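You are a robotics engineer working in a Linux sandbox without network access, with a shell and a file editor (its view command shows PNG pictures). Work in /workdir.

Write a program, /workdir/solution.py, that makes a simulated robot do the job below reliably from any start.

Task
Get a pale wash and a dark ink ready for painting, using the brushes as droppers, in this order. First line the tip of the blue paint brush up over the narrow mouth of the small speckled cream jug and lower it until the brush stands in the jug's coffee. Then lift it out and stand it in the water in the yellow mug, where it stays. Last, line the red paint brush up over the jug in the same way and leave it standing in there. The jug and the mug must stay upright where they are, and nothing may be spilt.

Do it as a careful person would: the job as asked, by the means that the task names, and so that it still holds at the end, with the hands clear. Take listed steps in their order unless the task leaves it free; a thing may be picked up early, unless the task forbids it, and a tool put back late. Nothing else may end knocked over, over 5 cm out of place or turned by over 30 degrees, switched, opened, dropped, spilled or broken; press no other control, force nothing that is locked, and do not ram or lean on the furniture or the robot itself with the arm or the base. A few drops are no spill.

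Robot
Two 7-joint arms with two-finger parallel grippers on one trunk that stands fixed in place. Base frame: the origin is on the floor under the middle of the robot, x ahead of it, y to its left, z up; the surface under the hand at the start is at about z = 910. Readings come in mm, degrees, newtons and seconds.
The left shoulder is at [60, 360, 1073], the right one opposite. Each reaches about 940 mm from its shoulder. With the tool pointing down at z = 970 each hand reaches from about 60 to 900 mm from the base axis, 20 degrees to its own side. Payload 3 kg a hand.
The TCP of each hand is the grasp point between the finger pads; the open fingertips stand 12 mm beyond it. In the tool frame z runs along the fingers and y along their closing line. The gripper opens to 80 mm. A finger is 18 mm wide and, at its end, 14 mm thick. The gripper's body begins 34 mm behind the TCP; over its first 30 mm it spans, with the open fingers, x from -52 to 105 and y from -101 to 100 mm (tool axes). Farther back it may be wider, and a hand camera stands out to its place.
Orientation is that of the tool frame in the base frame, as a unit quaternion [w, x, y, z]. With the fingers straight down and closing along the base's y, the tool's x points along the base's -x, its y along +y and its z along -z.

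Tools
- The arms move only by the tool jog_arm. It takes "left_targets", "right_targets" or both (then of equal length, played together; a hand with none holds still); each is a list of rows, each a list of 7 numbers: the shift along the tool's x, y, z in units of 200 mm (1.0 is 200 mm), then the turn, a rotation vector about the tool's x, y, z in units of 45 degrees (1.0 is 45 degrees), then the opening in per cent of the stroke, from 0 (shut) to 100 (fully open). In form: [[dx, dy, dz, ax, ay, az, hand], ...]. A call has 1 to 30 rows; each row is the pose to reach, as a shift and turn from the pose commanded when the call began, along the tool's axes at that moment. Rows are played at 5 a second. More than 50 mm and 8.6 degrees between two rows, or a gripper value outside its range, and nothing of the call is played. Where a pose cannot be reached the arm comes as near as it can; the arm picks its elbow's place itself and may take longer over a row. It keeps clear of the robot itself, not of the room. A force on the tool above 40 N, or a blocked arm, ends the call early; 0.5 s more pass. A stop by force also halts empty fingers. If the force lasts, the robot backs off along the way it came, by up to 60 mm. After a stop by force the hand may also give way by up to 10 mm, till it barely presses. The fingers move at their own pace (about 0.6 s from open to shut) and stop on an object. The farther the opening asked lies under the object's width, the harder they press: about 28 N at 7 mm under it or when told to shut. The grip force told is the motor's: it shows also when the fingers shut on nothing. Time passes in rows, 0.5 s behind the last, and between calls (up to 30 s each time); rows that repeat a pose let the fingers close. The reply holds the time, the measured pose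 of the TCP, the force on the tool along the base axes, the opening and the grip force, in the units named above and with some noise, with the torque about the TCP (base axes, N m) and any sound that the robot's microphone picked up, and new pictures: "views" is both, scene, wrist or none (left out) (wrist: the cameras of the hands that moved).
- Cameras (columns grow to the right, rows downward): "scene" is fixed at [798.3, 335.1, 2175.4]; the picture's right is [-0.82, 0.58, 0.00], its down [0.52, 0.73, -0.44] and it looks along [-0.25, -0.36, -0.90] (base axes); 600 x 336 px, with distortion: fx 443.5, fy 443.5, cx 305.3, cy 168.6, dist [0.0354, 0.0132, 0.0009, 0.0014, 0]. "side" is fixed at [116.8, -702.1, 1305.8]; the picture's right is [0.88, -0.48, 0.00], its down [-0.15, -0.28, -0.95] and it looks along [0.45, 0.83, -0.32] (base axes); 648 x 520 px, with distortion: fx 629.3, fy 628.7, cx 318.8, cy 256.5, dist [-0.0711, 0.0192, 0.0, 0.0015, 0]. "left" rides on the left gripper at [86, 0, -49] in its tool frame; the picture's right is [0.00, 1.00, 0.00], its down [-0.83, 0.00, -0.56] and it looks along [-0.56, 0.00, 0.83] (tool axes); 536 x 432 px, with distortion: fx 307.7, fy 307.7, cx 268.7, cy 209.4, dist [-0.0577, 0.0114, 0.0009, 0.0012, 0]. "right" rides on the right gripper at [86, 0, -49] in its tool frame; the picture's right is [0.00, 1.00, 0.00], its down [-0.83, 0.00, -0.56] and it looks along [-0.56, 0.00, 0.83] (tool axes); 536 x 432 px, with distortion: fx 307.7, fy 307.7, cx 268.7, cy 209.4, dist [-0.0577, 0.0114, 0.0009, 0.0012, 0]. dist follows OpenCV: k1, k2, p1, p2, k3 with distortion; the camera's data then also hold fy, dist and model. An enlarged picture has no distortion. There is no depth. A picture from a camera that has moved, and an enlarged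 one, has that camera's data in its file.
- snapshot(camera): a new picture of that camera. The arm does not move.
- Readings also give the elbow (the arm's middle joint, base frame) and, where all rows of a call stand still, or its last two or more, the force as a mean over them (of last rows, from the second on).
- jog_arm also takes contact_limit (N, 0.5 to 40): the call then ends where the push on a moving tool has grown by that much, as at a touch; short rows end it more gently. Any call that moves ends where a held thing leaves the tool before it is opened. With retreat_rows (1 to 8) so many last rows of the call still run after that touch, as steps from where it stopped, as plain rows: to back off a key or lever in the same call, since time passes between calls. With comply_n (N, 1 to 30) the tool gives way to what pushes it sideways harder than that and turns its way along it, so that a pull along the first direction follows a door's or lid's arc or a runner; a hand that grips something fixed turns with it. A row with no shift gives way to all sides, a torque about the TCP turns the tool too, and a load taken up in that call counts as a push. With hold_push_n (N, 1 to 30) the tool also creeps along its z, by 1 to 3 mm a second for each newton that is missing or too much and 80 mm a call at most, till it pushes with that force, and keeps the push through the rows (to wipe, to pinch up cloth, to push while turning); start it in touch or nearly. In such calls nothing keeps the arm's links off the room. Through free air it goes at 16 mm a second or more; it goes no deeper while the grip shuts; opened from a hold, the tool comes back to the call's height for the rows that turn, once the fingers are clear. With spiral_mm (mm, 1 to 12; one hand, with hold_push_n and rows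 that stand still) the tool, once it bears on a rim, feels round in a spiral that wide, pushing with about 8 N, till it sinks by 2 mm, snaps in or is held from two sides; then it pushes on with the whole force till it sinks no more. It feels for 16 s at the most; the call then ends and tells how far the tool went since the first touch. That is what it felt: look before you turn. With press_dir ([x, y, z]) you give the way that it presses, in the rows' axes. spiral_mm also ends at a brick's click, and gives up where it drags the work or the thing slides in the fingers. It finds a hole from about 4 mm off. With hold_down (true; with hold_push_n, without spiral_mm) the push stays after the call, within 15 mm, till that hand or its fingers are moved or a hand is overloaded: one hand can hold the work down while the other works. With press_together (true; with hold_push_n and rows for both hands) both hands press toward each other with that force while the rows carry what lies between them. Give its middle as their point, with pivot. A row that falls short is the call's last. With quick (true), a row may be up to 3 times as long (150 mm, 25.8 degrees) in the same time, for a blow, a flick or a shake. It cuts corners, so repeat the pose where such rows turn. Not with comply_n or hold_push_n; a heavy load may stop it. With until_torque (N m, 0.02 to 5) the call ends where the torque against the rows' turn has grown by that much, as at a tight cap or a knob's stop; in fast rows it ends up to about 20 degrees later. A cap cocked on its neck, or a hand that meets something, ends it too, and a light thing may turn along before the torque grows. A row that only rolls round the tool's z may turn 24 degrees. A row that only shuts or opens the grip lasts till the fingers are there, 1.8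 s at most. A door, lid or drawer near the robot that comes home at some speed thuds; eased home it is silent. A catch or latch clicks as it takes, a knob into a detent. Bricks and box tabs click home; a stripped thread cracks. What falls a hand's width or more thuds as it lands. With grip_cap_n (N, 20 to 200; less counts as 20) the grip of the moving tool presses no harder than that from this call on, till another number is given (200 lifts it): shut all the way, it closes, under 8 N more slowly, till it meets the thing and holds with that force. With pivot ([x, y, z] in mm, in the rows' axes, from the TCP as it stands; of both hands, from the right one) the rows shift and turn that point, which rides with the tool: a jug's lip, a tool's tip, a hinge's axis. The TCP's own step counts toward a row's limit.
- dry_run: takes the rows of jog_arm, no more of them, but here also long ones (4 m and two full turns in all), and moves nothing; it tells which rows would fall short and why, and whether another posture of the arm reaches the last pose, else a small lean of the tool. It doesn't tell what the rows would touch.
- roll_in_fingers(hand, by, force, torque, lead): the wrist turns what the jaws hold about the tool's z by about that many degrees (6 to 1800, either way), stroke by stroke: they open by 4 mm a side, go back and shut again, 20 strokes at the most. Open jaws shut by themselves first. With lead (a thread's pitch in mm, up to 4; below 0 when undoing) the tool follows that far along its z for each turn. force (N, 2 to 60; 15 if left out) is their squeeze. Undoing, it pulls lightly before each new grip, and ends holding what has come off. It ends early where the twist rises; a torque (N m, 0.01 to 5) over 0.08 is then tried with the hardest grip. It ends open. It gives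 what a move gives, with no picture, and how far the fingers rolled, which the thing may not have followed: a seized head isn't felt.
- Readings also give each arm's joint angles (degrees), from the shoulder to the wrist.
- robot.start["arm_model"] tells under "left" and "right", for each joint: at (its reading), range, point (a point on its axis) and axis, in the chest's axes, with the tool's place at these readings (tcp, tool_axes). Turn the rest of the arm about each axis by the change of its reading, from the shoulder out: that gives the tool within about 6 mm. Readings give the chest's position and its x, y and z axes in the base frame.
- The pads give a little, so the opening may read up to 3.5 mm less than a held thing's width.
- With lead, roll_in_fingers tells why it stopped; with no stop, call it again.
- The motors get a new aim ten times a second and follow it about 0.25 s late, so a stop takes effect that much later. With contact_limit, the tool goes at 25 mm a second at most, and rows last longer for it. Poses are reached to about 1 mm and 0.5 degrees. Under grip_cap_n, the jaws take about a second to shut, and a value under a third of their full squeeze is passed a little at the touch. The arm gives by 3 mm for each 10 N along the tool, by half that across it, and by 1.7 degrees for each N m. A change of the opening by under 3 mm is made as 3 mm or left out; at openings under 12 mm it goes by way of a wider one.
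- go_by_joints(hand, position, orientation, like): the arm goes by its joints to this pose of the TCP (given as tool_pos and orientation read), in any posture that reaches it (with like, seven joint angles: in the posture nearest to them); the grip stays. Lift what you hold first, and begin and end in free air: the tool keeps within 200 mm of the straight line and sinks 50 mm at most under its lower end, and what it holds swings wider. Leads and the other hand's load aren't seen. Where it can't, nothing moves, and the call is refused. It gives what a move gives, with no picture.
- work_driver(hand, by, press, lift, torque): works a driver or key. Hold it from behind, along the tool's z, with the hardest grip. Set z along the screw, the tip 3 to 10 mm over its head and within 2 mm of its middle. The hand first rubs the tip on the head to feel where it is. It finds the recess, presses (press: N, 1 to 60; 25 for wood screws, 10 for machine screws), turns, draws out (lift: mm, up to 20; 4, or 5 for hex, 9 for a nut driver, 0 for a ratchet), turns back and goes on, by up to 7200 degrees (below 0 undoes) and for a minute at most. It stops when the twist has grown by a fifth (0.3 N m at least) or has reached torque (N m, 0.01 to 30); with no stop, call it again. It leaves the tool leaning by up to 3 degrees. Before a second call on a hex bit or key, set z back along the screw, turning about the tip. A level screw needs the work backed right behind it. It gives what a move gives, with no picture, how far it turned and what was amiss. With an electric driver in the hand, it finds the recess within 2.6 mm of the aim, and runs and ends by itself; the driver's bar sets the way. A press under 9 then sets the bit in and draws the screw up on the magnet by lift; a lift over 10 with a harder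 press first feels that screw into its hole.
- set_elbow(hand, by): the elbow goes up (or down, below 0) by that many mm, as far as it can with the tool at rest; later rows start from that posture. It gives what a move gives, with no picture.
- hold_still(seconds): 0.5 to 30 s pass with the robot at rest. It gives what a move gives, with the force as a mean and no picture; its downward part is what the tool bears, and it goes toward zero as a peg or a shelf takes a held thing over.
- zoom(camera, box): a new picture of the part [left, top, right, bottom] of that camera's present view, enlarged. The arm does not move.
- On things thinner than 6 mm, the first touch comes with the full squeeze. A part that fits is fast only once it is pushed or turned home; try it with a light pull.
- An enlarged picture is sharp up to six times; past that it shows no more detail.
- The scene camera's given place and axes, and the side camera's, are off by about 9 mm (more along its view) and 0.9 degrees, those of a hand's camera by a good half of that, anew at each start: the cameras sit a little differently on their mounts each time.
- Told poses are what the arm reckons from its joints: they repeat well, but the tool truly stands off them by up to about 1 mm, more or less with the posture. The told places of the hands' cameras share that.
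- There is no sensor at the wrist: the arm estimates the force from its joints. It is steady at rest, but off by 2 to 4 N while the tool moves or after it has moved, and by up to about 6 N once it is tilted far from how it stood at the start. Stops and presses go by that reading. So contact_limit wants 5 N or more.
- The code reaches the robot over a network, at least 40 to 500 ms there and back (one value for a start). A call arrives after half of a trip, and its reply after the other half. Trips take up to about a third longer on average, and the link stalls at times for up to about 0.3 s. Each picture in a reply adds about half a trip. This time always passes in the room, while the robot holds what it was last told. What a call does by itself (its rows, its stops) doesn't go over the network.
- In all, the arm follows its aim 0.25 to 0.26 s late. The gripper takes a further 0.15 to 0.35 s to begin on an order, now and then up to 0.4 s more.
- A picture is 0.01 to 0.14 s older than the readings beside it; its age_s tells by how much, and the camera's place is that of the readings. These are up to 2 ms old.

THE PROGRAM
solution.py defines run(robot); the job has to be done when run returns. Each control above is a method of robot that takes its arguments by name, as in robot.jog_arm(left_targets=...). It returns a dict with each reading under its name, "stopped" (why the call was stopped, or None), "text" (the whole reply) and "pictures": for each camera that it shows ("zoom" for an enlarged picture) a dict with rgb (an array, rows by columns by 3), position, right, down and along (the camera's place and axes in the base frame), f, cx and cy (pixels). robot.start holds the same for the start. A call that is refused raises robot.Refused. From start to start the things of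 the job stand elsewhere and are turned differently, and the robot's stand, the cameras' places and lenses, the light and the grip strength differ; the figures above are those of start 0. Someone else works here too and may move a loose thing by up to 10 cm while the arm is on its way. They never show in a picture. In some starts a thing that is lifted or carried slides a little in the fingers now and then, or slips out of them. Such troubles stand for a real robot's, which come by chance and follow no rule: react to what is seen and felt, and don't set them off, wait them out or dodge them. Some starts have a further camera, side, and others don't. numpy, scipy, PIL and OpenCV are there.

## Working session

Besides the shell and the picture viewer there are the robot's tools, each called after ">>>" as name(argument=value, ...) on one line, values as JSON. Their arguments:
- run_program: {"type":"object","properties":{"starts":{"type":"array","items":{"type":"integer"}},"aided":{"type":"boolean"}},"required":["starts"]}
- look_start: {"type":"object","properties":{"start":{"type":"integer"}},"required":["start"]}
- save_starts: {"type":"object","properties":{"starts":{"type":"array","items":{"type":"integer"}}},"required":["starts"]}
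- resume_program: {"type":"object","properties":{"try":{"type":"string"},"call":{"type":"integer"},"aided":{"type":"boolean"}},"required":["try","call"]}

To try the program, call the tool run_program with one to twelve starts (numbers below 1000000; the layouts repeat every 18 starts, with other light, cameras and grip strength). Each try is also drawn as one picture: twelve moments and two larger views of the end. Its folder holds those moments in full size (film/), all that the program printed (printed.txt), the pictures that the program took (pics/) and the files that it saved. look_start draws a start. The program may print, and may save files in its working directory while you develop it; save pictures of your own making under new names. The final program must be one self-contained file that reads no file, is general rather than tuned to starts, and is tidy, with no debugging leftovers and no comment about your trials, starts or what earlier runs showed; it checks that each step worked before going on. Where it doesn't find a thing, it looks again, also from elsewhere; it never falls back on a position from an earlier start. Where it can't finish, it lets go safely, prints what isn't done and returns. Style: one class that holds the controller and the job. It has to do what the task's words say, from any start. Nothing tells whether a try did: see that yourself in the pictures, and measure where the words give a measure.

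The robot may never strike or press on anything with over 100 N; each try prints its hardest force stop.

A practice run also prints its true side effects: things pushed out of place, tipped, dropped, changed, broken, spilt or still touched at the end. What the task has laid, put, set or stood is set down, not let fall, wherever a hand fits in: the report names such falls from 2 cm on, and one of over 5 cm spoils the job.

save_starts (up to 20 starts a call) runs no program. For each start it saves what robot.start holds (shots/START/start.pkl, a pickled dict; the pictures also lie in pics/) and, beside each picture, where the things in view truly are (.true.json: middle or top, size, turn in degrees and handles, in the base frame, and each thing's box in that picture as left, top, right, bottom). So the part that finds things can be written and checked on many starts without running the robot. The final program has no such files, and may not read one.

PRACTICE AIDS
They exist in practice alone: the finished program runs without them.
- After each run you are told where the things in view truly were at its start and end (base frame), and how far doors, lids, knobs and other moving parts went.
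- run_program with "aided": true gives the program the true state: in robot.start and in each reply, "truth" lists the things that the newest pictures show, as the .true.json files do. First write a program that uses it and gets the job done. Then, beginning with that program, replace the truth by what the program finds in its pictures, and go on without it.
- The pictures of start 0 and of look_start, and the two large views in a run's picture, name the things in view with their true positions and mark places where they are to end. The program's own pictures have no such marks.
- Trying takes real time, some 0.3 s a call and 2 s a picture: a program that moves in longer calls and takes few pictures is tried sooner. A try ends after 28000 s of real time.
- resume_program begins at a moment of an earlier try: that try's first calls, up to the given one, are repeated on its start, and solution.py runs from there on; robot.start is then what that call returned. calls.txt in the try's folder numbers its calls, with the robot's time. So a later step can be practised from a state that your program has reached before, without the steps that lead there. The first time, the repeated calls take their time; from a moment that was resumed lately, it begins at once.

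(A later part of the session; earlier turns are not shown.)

>>> run_program(starts=[1,2,4,7,8,11,13,14,16,17], aided=true)

```text
start 1: the program ran to its end; ended at 30 s after 16 calls; force stops 0; side effects: none; picture: runs/004_start1/film.png
truly, at the start (base frame, mm): paint brush middle [506.0, -35.0, 913.0], turned -89.0 degrees; small coffee jug middle [645.0, 91.0, 950.0], turned -160.0 degrees; mug middle [652.0, 238.0, 957.0], turned -174.0 degrees; paint brush middle [845.0, 37.0, 913.0], turned 17.0 degrees; kettle lid middle [886.0, 194.0, 1125.0], turned to -0.0 degrees (shut 0.0, open 82.0)
truly, at the end (base frame, mm): paint brush middle [506.0, -35.0, 913.0], turned -89.0 degrees; small coffee jug middle [645.0, 91.0, 950.0], turned -160.0 degrees; mug middle [652.0, 238.0, 957.0], turned -174.0 degrees; paint brush middle [845.0, 37.0, 913.0], turned 17.0 degrees; kettle lid middle [886.0, 194.0, 1125.0], turned to -0.0 degrees (shut 0.0, open 82.0); tap spout middle [920.0, -486.0, 1182.0], turned to 0.0 degrees (shut 0.0, open 60.0)
truly, parts that move: kettle lid turns from 0 (shut) to 82 (open) degrees: -0 at the start, -0 to -0 on the way, -0 at the end; tap spout turns from 0 (shut) to 60 (open) degrees: 0 at the start, 0 to 0 on the way, 0 at the end; kettle switch turns from 0 (shut) to 14 (open) degrees: 0 at the start, 0 to 0 on the way, 0 at the end
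left True [ 558.5  380.3 1360.5] [ 11.1 -10.6  -4.9  96.1   4.8  84.4 -76.7] 0.02 2.8
right True [ 561.4 -380.8 1359.6] [ 13.9 -10.7  -7.3  96.2   4.5  84.3 -76.6] 0.02 3.2
right True [ 781.4 -200.8 1350.7] [  26.5   16.5  -10.4   72.2    2.6   69.5 -124.7] 0.02 2.1
right True [ 560.4  -20.5 1380.4] [ 35.3   8.9 -16.2  77.1  25.9  88.2  75.2] 0.02 5.5
right True [ 561.  -380.5 1359.7] [ 10.7 -10.6  -4.4  96.2   4.9  84.4 -76.8] 0.02 4.5
left True [ 779.4  199.  1350.4] [  26.7   16.7  -10.6   71.9    2.8   69.8 -124.8] 0.02 2.0
left True [ 558.8   19.6 1380.3] [ 35.4   9.2 -16.5  76.7  26.2  88.6  74.9] 0.02 5.6
left True [ 558.4  379.6 1361. ] [ 11.4 -10.7  -5.   96.1   4.7  84.5 -76.6] 0.02 4.4

start 2: the program ran to its end; ended at 34 s after 16 calls; force stops 0; side effects: none; picture: runs/004_start2/film.png
truly, at the start (base frame, mm): paint brush middle [797.0, -35.0, 913.0], turned 93.0 degrees; small coffee jug middle [689.0, -19.0, 950.0], turned -94.0 degrees; mug middle [680.0, 180.0, 957.0], turned -52.0 degrees; paint brush middle [658.0, -232.0, 914.0], turned -129.0 degrees; kettle lid middle [936.0, 144.0, 1125.0], turned to -0.0 degrees (shut 0.0, open 82.0)
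truly, at the end (base frame, mm): paint brush middle [797.0, -35.0, 913.0], turned 93.0 degrees; small coffee jug middle [689.0, -19.0, 950.0], turned -94.0 degrees; mug middle [680.0, 180.0, 957.0], turned -52.0 degrees; paint brush middle [658.0, -232.0, 914.0], turned -129.0 degrees; kettle lid middle [936.0, 144.0, 1125.0], turned to -0.0 degrees (shut 0.0, open 82.0)
truly, parts that move: kettle lid turns from 0 (shut) to 82 (open) degrees: -0 at the start, -0 to -0 on the way, -0 at the end; kettle switch turns from 0 (shut) to 14 (open) degrees: 0 at the start, 0 to 0 on the way, 0 at the end
left True [ 560.   380.9 1360.5] [  6.4   1.4  -3.8  79.3  10.7 101.3 -61.1] 0.02 2.9
right True [ 559.3 -380.1 1360.4] [  2.6   1.4   0.2  79.3  10.4 101.3 -61.1] 0.02 3.1
right True [ 779.3 -200.4 1349.9] [  26.7   16.6  -10.7   72.     2.9   69.7 -124.8] 0.02 3.0
right True [ 558.9  -19.6 1380.3] [ 35.6   9.1 -16.5  76.9  25.9  88.4  75.3] 0.02 6.2
right True [ 558.6 -380.4 1360.4] [ 21.    1.5 -18.8  79.1  11.1 101.6 -61.3] 0.02 4.6
left True [ 780.3  200.6 1350.3] [  26.5   16.6  -10.4   72.1    2.5   69.6 -124.7] 0.02 3.0
left True [ 560.3   20.6 1379.9] [ 35.3   9.  -16.2  77.   25.9  88.2  75. ] 0.02 6.1
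left True [ 560.4  381.1 1360.7] [ 20.7   1.8 -18.6  78.9  11.1 101.8 -61.3] 0.02 4.6

start 4: the program ran to its end; ended at 29 s after 16 calls; force stops 0; side effects: none; picture: runs/004_start4/film.png
truly, at the start (base frame, mm): paint brush middle [640.0, 17.0, 913.0], turned 146.0 degrees; small coffee jug middle [482.0, 53.0, 950.0], turned -96.0 degrees; mug middle [683.0, 168.0, 957.0], turned -49.0 degrees; paint brush middle [596.0, -141.0, 913.0], turned -27.0 degrees; lid middle [930.0, -110.0, 999.0], turned -100.0 degrees; kettle lid middle [886.0, 144.0, 1125.0], turned to -0.0 degrees (shut 0.0, open 82.0); kettle switch middle [812.0, 62.0, 948.0], turned to 0.0 degrees (shut 0.0, open 14.0)
truly, at the end (base frame, mm): paint brush middle [640.0, 17.0, 913.0], turned 146.0 degrees; small coffee jug middle [482.0, 53.0, 950.0], turned -96.0 degrees; mug middle [683.0, 168.0, 957.0], turned -49.0 degrees; paint brush middle [596.0, -141.0, 913.0], turned -27.0 degrees; kettle lid middle [886.0, 144.0, 1125.0], turned to -0.0 degrees (shut 0.0, open 82.0); tap spout middle [920.0, -536.0, 1182.0], turned to 0.0 degrees (shut 0.0, open 60.0)
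truly, parts that move: kettle lid turns from 0 (shut) to 82 (open) degrees: -0 at the start, -0 to -0 on the way, -0 at the end; kettle switch turns from 0 (shut) to 14 (open) degrees: 0 at the start, 0 to 0 on the way, 0 at the end; tap spout turns from 0 (shut) to 60 (open) degrees: 0 at the start, 0 to 0 on the way, 0 at the end
left True [ 559.6  379.2 1360.5] [ 13.1 -10.6  -6.5  95.9   4.3  84.7 -76.7] 0.02 3.1
right True [ 560.2 -379.8 1360. ] [  3.6   1.3  -0.8  79.5  10.5 101.1 -60.9] 0.02 2.7
right True [ 780.6 -199.5 1350.1] [  24.3   16.5   -7.6   72.1    1.6   69.6 -123.9] 0.02 2.4
right True [ 561.1  -19.3 1380.2] [ 33.    9.1 -13.7  76.7  25.5  88.4  75.6] 0.02 5.5
right True [ 560.9 -379.8 1360.7] [ 18.6   1.5 -16.3  79.2  11.  101.4 -61.3] 0.02 4.1
left True [ 779.1  199.4 1350.4] [  26.3   16.6  -10.1   72.     2.4   69.8 -124.2] 0.02 2.0
left True [ 560.1   18.5 1380.9] [ 34.9   9.3 -16.   76.4  26.   88.9  75.4] 0.02 5.5
left True [ 559.4  379.4 1360.2] [ 20.5   1.5 -18.3  79.2  11.2 101.6 -61.4] 0.02 4.1

start 7: the program ran to its end; ended at 31 s after 16 calls; force stops 0; side effects: none; picture: runs/004_start7/film.png
truly, at the start (base frame, mm): paint brush middle [668.0, 83.0, 913.0], turned 95.0 degrees; small coffee jug middle [555.0, -63.0, 950.0], turned -106.0 degrees; mug middle [682.0, 241.0, 957.0], turned 0.0 degrees; paint brush middle [738.0, -114.0, 913.0], turned -141.0 degrees; kettle lid middle [886.0, 144.0, 1125.0], turned to -0.0 degrees (shut 0.0, open 82.0); lid middle [930.0, -110.0, 999.0], turned -100.0 degrees; kettle switch middle [812.0, 62.0, 948.0], turned to 0.0 degrees (shut 0.0, open 14.0); coffee jar middle [930.0, -110.0, 956.0], turned -100.0 degrees; washing-up liquid middle [990.0, -210.0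, 1022.0], turned -85.0 degrees
truly, at the end (base frame, mm): paint brush middle [668.0, 83.0, 913.0], turned 95.0 degrees; small coffee jug middle [555.0, -63.0, 950.0], turned -106.0 degrees; mug middle [682.0, 241.0, 957.0], turned 0.0 degrees; paint brush middle [738.0, -114.0, 913.0], turned -141.0 degrees; kettle lid middle [886.0, 144.0, 1125.0], turned to -0.0 degrees (shut 0.0, open 82.0); tap spout middle [920.0, -536.0, 1182.0], turned to 0.0 degrees (shut 0.0, open 60.0)
truly, parts that move: kettle lid turns from 0 (shut) to 82 (open) degrees: -0 at the start, -0 to -0 on the way, -0 at the end; kettle switch turns from 0 (shut) to 14 (open) degrees: 0 at the start, 0 to 0 on the way, 0 at the end; tap spout turns from 0 (shut) to 60 (open) degrees: 0 at the start, 0 to 0 on the way, 0 at the end
left True [ 559.2  381.1 1360.6] [ 2.700e+00  1.600e+00  1.000e-01  7.890e+01  1.050e+01  1.018e+02
 -6.080e+01] 0.02 2.5
right True [ 558.8 -381.5 1360.3] [  3.4   1.4  -0.8  79.3  10.7 101.3 -61. ] 0.02 3.0
right True [ 779.3 -201.2 1350.1] [  25.6   16.7   -9.3   71.9    2.2   69.9 -124.3] 0.02 2.5
right True [ 559.6  -21.2 1380.8] [ 34.3   9.3 -15.3  76.5  26.   88.7  75. ] 0.02 5.8
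right True [ 559.7 -381.5 1360.9] [ 20.    1.5 -17.6  79.1  10.8 101.5 -61.6] 0.02 4.2
left True [ 779.6  201.1 1350.2] [  26.2   16.6  -10.2   72.1    3.    69.6 -124.9] 0.02 2.6
left True [ 559.8   21.4 1380.9] [ 35.    9.2 -16.1  76.6  26.   88.6  75. ] 0.02 5.8
left True [ 560.   381.4 1360.7] [ 20.7   1.8 -18.4  78.9  11.1 101.8 -61.2] 0.02 4.3

start 8: the program ran to its end; ended at 31 s after 16 calls; force stops 0; side effects: none; picture: runs/004_start8/film.png
truly, at the start (base frame, mm): paint brush middle [699.0, -202.0, 913.0], turned -129.0 degrees; small coffee jug middle [750.0, -11.0, 950.0], turned -99.0 degrees; mug middle [708.0, 242.0, 957.0], turned -77.0 degrees; paint brush middle [860.0, -171.0, 913.0], turned -105.0 degrees
truly, at the end (base frame, mm): paint brush middle [699.0, -202.0, 913.0], turned -129.0 degrees; small coffee jug middle [750.0, -11.0, 950.0], turned -99.0 degrees; mug middle [708.0, 242.0, 957.0], turned -77.0 degrees; paint brush middle [860.0, -171.0, 913.0], turned -105.0 degrees; kettle lid middle [936.0, 144.0, 1125.0], turned to -0.0 degrees (shut 0.0, open 82.0)
truly, parts that move: kettle lid turns from 0 (shut) to 82 (open) degrees: -0 at the start, -0 to -0 on the way, -0 at the end; kettle switch turns from 0 (shut) to 14 (open) degrees: 0 at the start, 0 to 0 on the way, 0 at the end
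left True [ 558.8  379.8 1360.4] [ 12.7 -10.7  -6.2  96.2   4.3  84.4 -76.4] 0.02 3.3
right True [ 560.7 -380.1 1359.9] [ 10.7 -10.8  -4.5  96.4   4.9  84.2 -76.8] 0.02 3.0
right True [ 781.8 -199.9 1349.8] [  26.    16.9   -9.9   71.6    2.7   70.1 -124.5] 0.02 2.2
right True [ 561.   -20.2 1380.2] [ 34.9   8.8 -15.8  77.2  25.9  88.   75.2] 0.02 5.7
right True [ 560.6 -380.4 1360.1] [ 20.4   1.5 -18.1  79.3  11.2 101.5 -61.3] 0.02 4.2
left True [ 779.8  198.9 1350.8] [  26.    16.8   -9.7   71.8    2.4   69.7 -124.6] 0.02 2.2
left True [ 559.3   19.1 1380.2] [ 34.8   9.1 -15.7  76.8  25.8  88.4  75.2] 0.02 5.7
left True [ 559.2  379.3 1360.4] [ 10.7 -10.6  -4.4  96.2   4.7  84.3 -76.7] 0.02 4.6

start 11: the program ran to its end; ended at 30 s after 16 calls; force stops 0; side effects: none; picture: runs/004_start11/film.png
truly, at the start (base frame, mm): paint brush middle [498.0, -17.0, 913.0], turned -90.0 degrees; small coffee jug middle [666.0, -57.0, 950.0], turned 71.0 degrees; mug middle [680.0, 161.0, 957.0], turned -133.0 degrees; paint brush middle [605.0, -272.0, 913.0], turned -28.0 degrees
truly, at the end (base frame, mm): paint brush middle [498.0, -17.0, 913.0], turned -90.0 degrees; small coffee jug middle [666.0, -57.0, 950.0], turned 71.0 degrees; mug middle [680.0, 161.0, 957.0], turned -133.0 degrees; paint brush middle [605.0, -272.0, 913.0], turned -28.0 degrees; kettle lid middle [886.0, 94.0, 1125.0], turned to -0.0 degrees (shut 0.0, open 82.0)
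truly, parts that move: kettle lid turns from 0 (shut) to 82 (open) degrees: -0 at the start, -0 to -0 on the way, -0 at the end; kettle switch turns from 0 (shut) to 14 (open) degrees: 0 at the start, 0 to 0 on the way, 0 at the end
left True [ 559.   379.4 1360.6] [ 10.5 -10.6  -4.3  96.1   4.8  84.4 -77. ] 0.02 3.3
right True [ 561.9 -380.1 1360.3] [ 13.  -10.4  -6.5  95.7   4.6  84.8 -76.8] 0.02 3.6
right True [ 781.6 -200.2 1350.1] [  17.7    6.7   -4.    91.9   19.3   49.8 -164.6] 0.02 3.5
right True [ 561.4  -21.  1380.2] [  26.9  -14.    12.9  117.3  -45.3   46.  -116.4] 0.02 3.1
right True [ 560.8 -380.6 1360. ] [ 22.  -23.7 -12.2 114.4  -1.5  64.3 -93.1] 0.02 2.5
left True [ 779.5  199.4 1350.5] [  26.9   16.7  -10.8   71.9    2.7   69.8 -124.5] 0.02 2.6
left True [ 558.8   19.3 1380.1] [ 35.6   9.1 -16.6  76.8  26.1  88.6  75. ] 0.02 6.2
left True [ 559.1  379.5 1360.4] [ 10.3 -10.5  -4.2  95.9   5.1  84.7 -77. ] 0.02 5.0

start 13: the program ran to its end; ended at 38 s after 16 calls; force stops 0; side effects: none; picture: runs/004_start13/film.png
truly, at the start (base frame, mm): paint brush middle [621.0, -128.0, 913.0], turned -147.0 degrees; small coffee jug middle [696.0, 64.0, 950.0], turned -92.0 degrees; mug middle [659.0, 177.0, 957.0], turned -2.0 degrees; paint brush middle [821.0, -201.0, 914.0], turned -98.0 degrees; kettle lid middle [886.0, 144.0, 1125.0], turned to -0.0 degrees (shut 0.0, open 82.0); kettle switch middle [812.0, 62.0, 948.0], turned to 0.0 degrees (shut 0.0, open 14.0); kettle middle [895.0, 117.0, 1024.0], turned -70.0 degrees; kettle base middle [884.0, 147.0, 921.0], turned -70.0 degrees
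truly, at the end (base frame, mm): paint brush middle [621.0, -128.0, 913.0], turned -147.0 degrees; small coffee jug middle [696.0, 64.0, 950.0], turned -92.0 degrees; mug middle [659.0, 177.0, 957.0], turned -2.0 degrees; paint brush middle [821.0, -201.0, 914.0], turned -98.0 degrees; kettle lid middle [886.0, 144.0, 1125.0], turned to -0.0 degrees (shut 0.0, open 82.0); tap spout middle [920.0, -535.0, 1182.0], turned to 0.0 degrees (shut 0.0, open 60.0)
truly, parts that move: kettle lid turns from 0 (shut) to 82 (open) degrees: -0 at the start, -0 to -0 on the way, -0 at the end; kettle switch turns from 0 (shut) to 14 (open) degrees: 0 at the start, 0 to 0 on the way, 0 at the end; tap spout turns from 0 (shut) to 60 (open) degrees: 0 at the start, 0 to 0 on the way, 0 at the end
left True [ 559.8  378.6 1360. ] [  9.  -10.7  -3.   96.2   5.3  84.4 -77.1] 0.02 3.2
right True [ 560.9 -379.1 1360.5] [ 11.2 -10.5  -4.9  95.9   4.6  84.7 -76.9] 0.02 4.0
right True [ 780.7 -199.4 1350.3] [  26.3   16.6  -10.2   72.1    2.5   69.6 -124.6] 0.02 3.0
right True [ 560.8  -18.5 1380.2] [ 35.1   9.  -16.   76.9  25.9  88.3  75.4] 0.02 6.5
right True [ 560.5 -378.7 1360.4] [ 10.5 -10.5  -4.3  95.9   4.9  84.7 -76.8] 0.02 5.5
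left True [ 780.   198.8 1350.6] [  23.7   16.4   -6.8   72.2    1.3   69.5 -123.8] 0.02 3.0
left True [ 559.9   18.6 1380.2] [ 32.4   9.1 -13.   76.7  25.4  88.5  75.3] 0.02 6.6
left True [ 559.4  379.1 1361.4] [ 18.2   1.5 -15.7  79.2  10.7 101.5 -61.1] 0.02 5.0

start 14: the program ran to its end; ended at 33 s after 16 calls; force stops 0; side effects: none; picture: runs/004_start14/film.png
truly, at the start (base frame, mm): paint brush middle [445.0, -157.0, 913.0], turned -90.0 degrees; small coffee jug middle [556.0, 44.0, 950.0], turned -160.0 degrees; mug middle [518.0, 205.0, 957.0], turned -75.0 degrees; paint brush middle [562.0, -188.0, 913.0], turned -104.0 degrees; kettle lid middle [836.0, 144.0, 1125.0], turned to -0.0 degrees (shut 0.0, open 82.0); tap spout middle [870.0, -536.0, 1182.0], turned to 0.0 degrees (shut 0.0, open 60.0); lid middle [880.0, -110.0, 999.0], turned -100.0 degrees
truly, at the end (base frame, mm): paint brush middle [445.0, -157.0, 913.0], turned -90.0 degrees; small coffee jug middle [556.0, 44.0, 950.0], turned -160.0 degrees; mug middle [518.0, 205.0, 957.0], turned -75.0 degrees; paint brush middle [562.0, -188.0, 913.0], turned -104.0 degrees; kettle lid middle [836.0, 144.0, 1125.0], turned to -0.0 degrees (shut 0.0, open 82.0); tap spout middle [870.0, -536.0, 1182.0], turned to 0.0 degrees (shut 0.0, open 60.0); desk fan vanes middle [803.0, 542.0, 1015.0], turned to 0.0 degrees (shut 0.0, open 180.0); kettle middle [845.0, 117.0, 1024.0], turned -70.0 degrees
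truly, parts that move: kettle lid turns from 0 (shut) to 82 (open) degrees: -0 at the start, -0 to -0 on the way, -0 at the end; tap spout turns from 0 (shut) to 60 (open) degrees: 0 at the start, 0 to 0 on the way, 0 at the end; kettle switch turns from 0 (shut) to 14 (open) degrees: 0 at the start, 0 to 0 on the way, 0 at the end; desk fan vanes turns from 0 (shut) to 180 (open) degrees: 0 at the start, 0 to 0 on the way, 0 at the end
left True [ 561.   380.5 1360.9] [ 11.9 -10.5  -5.4  95.8   4.5  84.6 -76.6] 0.02 3.1
right True [ 558.7 -380.4 1360.6] [  3.5   1.7  -0.8  78.9  10.5 101.7 -61.1] 0.02 2.9
right True [ 778.8 -199.4 1350.1] [  26.6   16.7  -10.5   72.1    2.9   69.7 -124.5] 0.02 2.9
right True [ 558.8  -19.9 1380. ] [ 35.4   9.  -16.3  77.1  26.1  88.2  75.1] 0.02 6.0
right True [ 559.2 -380.3 1360.7] [ 20.9   1.7 -18.6  78.9  11.  101.7 -61.6] 0.02 4.7
left True [ 780.9  201.2 1350.5] [  26.5   16.7  -10.4   72.     2.6   69.7 -124.5] 0.02 2.7
left True [ 560.4   20.8 1380.5] [ 35.2   9.2 -16.3  76.6  25.9  88.7  75.1] 0.02 6.1
left True [ 560.2  381.2 1360.7] [ 20.8   1.5 -18.5  79.2  11.1 101.5 -61.3] 0.02 4.5

start 16: the program ran to its end; ended at 30 s after 16 calls; force stops 0; side effects: none; picture: runs/004_start16/film.png
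truly, at the start (base frame, mm): paint brush middle [597.0, -202.0, 913.0], turned -159.0 degrees; small coffee jug middle [505.0, -96.0, 950.0], turned -55.0 degrees; mug middle [680.0, 0.0, 957.0], turned 33.0 degrees; paint brush middle [650.0, -299.0, 913.0], turned -17.0 degrees; kettle lid middle [886.0, 94.0, 1125.0], turned to -0.0 degrees (shut 0.0, open 82.0); tap spout middle [920.0, -585.0, 1182.0], turned to 0.0 degrees (shut 0.0, open 60.0); kettle switch middle [812.0, 12.0, 948.0], turned to 0.0 degrees (shut 0.0, open 14.0)
truly, at the end (base frame, mm): paint brush middle [597.0, -202.0, 913.0], turned -159.0 degrees; small coffee jug middle [505.0, -96.0, 950.0], turned -55.0 degrees; mug middle [680.0, 0.0, 957.0], turned 33.0 degrees; paint brush middle [650.0, -299.0, 913.0], turned -17.0 degrees; kettle lid middle [886.0, 94.0, 1125.0], turned to -0.0 degrees (shut 0.0, open 82.0)
truly, parts that move: kettle lid turns from 0 (shut) to 82 (open) degrees: -0 at the start, -0 to -0 on the way, -0 at the end; tap spout turns from 0 (shut) to 60 (open) degrees: 0 at the start, 0 to 0 on the way, 0 at the end; kettle switch turns from 0 (shut) to 14 (open) degrees: 0 at the start, 0 to 0 on the way, 0 at the end
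left True [ 559.3  378.8 1359.9] [ 11.2 -10.7  -4.9  96.3   4.9  84.3 -76.7] 0.02 3.3
right True [ 560.7 -379.  1360.2] [  4.6   1.3  -1.9  79.4  10.5 101.2 -60.9] 0.02 2.4
right True [ 781.7 -198.5 1350.3] [  27.    16.9  -11.1   71.7    3.    70.  -124.9] 0.02 2.4
right True [ 561.   -19.5 1380.4] [ 35.8   9.1 -16.9  76.8  26.3  88.6  74.9] 0.02 5.6
right True [ 560.4 -379.2 1361. ] [ 21.4   1.4 -19.1  79.3  10.9 101.3 -61.2] 0.02 4.3
left True [ 779.6  197.6 1350.6] [  26.8   16.6  -10.7   72.1    2.7   69.7 -124.7] 0.02 2.1
left True [ 559.1   18.6 1380.5] [ 35.6   8.7 -16.5  77.4  25.9  87.9  75.1] 0.02 5.7
left True [ 559.5  378.5 1361.6] [ 21.1   1.6 -18.7  79.1  10.8 101.5 -61.2] 0.02 4.2

start 17: the program ran to its end; ended at 30 s after 16 calls; force stops 0; side effects: none; picture: runs/004_start17/film.png
truly, at the start (base frame, mm): paint brush middle [588.0, -170.0, 913.0], turned -121.0 degrees; small coffee jug middle [751.0, -52.0, 950.0], turned -178.0 degrees; mug middle [555.0, 191.0, 957.0], turned 37.0 degrees; paint brush middle [840.0, -251.0, 913.0], turned 0.0 degrees
truly, at the end (base frame, mm): paint brush middle [588.0, -170.0, 913.0], turned -121.0 degrees; small coffee jug middle [751.0, -52.0, 950.0], turned -178.0 degrees; mug middle [555.0, 191.0, 957.0], turned 37.0 degrees; paint brush middle [840.0, -251.0, 913.0], turned 0.0 degrees; kettle lid middle [936.0, 144.0, 1125.0], turned to -0.0 degrees (shut 0.0, open 82.0)
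truly, parts that move: kettle lid turns from 0 (shut) to 82 (open) degrees: -0 at the start, -0 to -0 on the way, -0 at the end; kettle switch turns from 0 (shut) to 14 (open) degrees: 0 at the start, 0 to 0 on the way, 0 at the end
left True [ 559.4  378.8 1360.2] [ 13.8 -10.8  -7.1  96.3   4.3  84.3 -76.5] 0.02 3.5
right True [ 561.2 -379.7 1359.4] [ 12.4 -10.6  -6.   96.    4.8  84.5 -76.8] 0.02 3.6
right True [ 781.3 -199.2 1350. ] [  25.9   16.6   -9.6   72.     2.4   69.6 -124.4] 0.02 2.8
right True [ 560.5  -19.1 1380.3] [  27.3  -13.9   12.7  117.3  -45.2   46.2 -116.7] 0.02 2.8
right True [ 560.4 -378.9 1360.1] [ 12.8 -10.8  -6.3  96.2   4.6  84.3 -76.4] 0.02 2.7
left True [ 780.4  198.8 1350.2] [  27.    16.9  -11.2   71.6    3.2   70.1 -124.8] 0.02 2.7
left True [ 560.7   18.4 1380.2] [ 35.8   9.3 -17.   76.6  26.2  88.6  75.2] 0.02 6.2
left True [ 559.5  378.8 1360.4] [ 10.4 -10.6  -4.2  96.    4.9  84.7 -76.8] 0.02 5.1
```

```bash
cd /workdir; ls runs; cat runs/*_start1/printed.txt
```

```text
002_start1
003_start0
004_start1
004_start11
004_start13
004_start14
004_start16
004_start17
004_start2
004_start4
004_start7
004_start8
left True [ 558.5  380.3 1360.5] [ 11.1 -10.6  -4.9  96.1   4.8  84.4 -76.7] 0.02 2.8
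right True [ 561.4 -380.8 1359.6] [ 13.9 -10.7  -7.3  96.2   4.5  84.3 -76.6] 0.02 3.2
right True [ 781.4 -200.8 1350.7] [  26.5   16.5  -10.4   72.2    2.6   69.5 -124.7] 0.02 2.1
right True [ 560.4  -20.5 1380.4] [ 35.3   8.9 -16.2  77.1  25.9  88.2  75.2] 0.02 5.5
right True [ 561.  -380.5 1359.7] [ 10.7 -10.6  -4.4  96.2   4.9  84.4 -76.8] 0.02 4.5
left True [ 779.4  199.  1350.4] [  26.7   16.7  -10.6   71.9    2.8   69.8 -124.8] 0.02 2.0
left True [ 558.8   19.6 1380.3] [ 35.4   9.2 -16.5  76.7  26.2  88.6  74.9] 0.02 5.6
left True [ 558.4  379.6 1361. ] [ 11.4 -10.7  -5.   96.1   4.7  84.5 -76.6] 0.02 4.4
```

```bash
cd /workdir; python3 - <<'E'
import pickle,cv2,numpy as np
rows=[]
for s in (14,1):
    st,L=pickle.load(open(f'runs/004_start{s}/log.pkl','rb'))
    rows.append(np.hstack([L[i][1]['rgb'] for i in (3,4,5)]))
    rows.append(np.hstack([L[i][1]['rgb'] for i in (2,7,8)]))
cv2.imwrite('/tmp/a.png',cv2.resize(np.vstack(rows),None,fx=.85,fy=.85,interpolation=cv2.INTER_AREA)[...,::-1])
E
```

```text
(no output)
```

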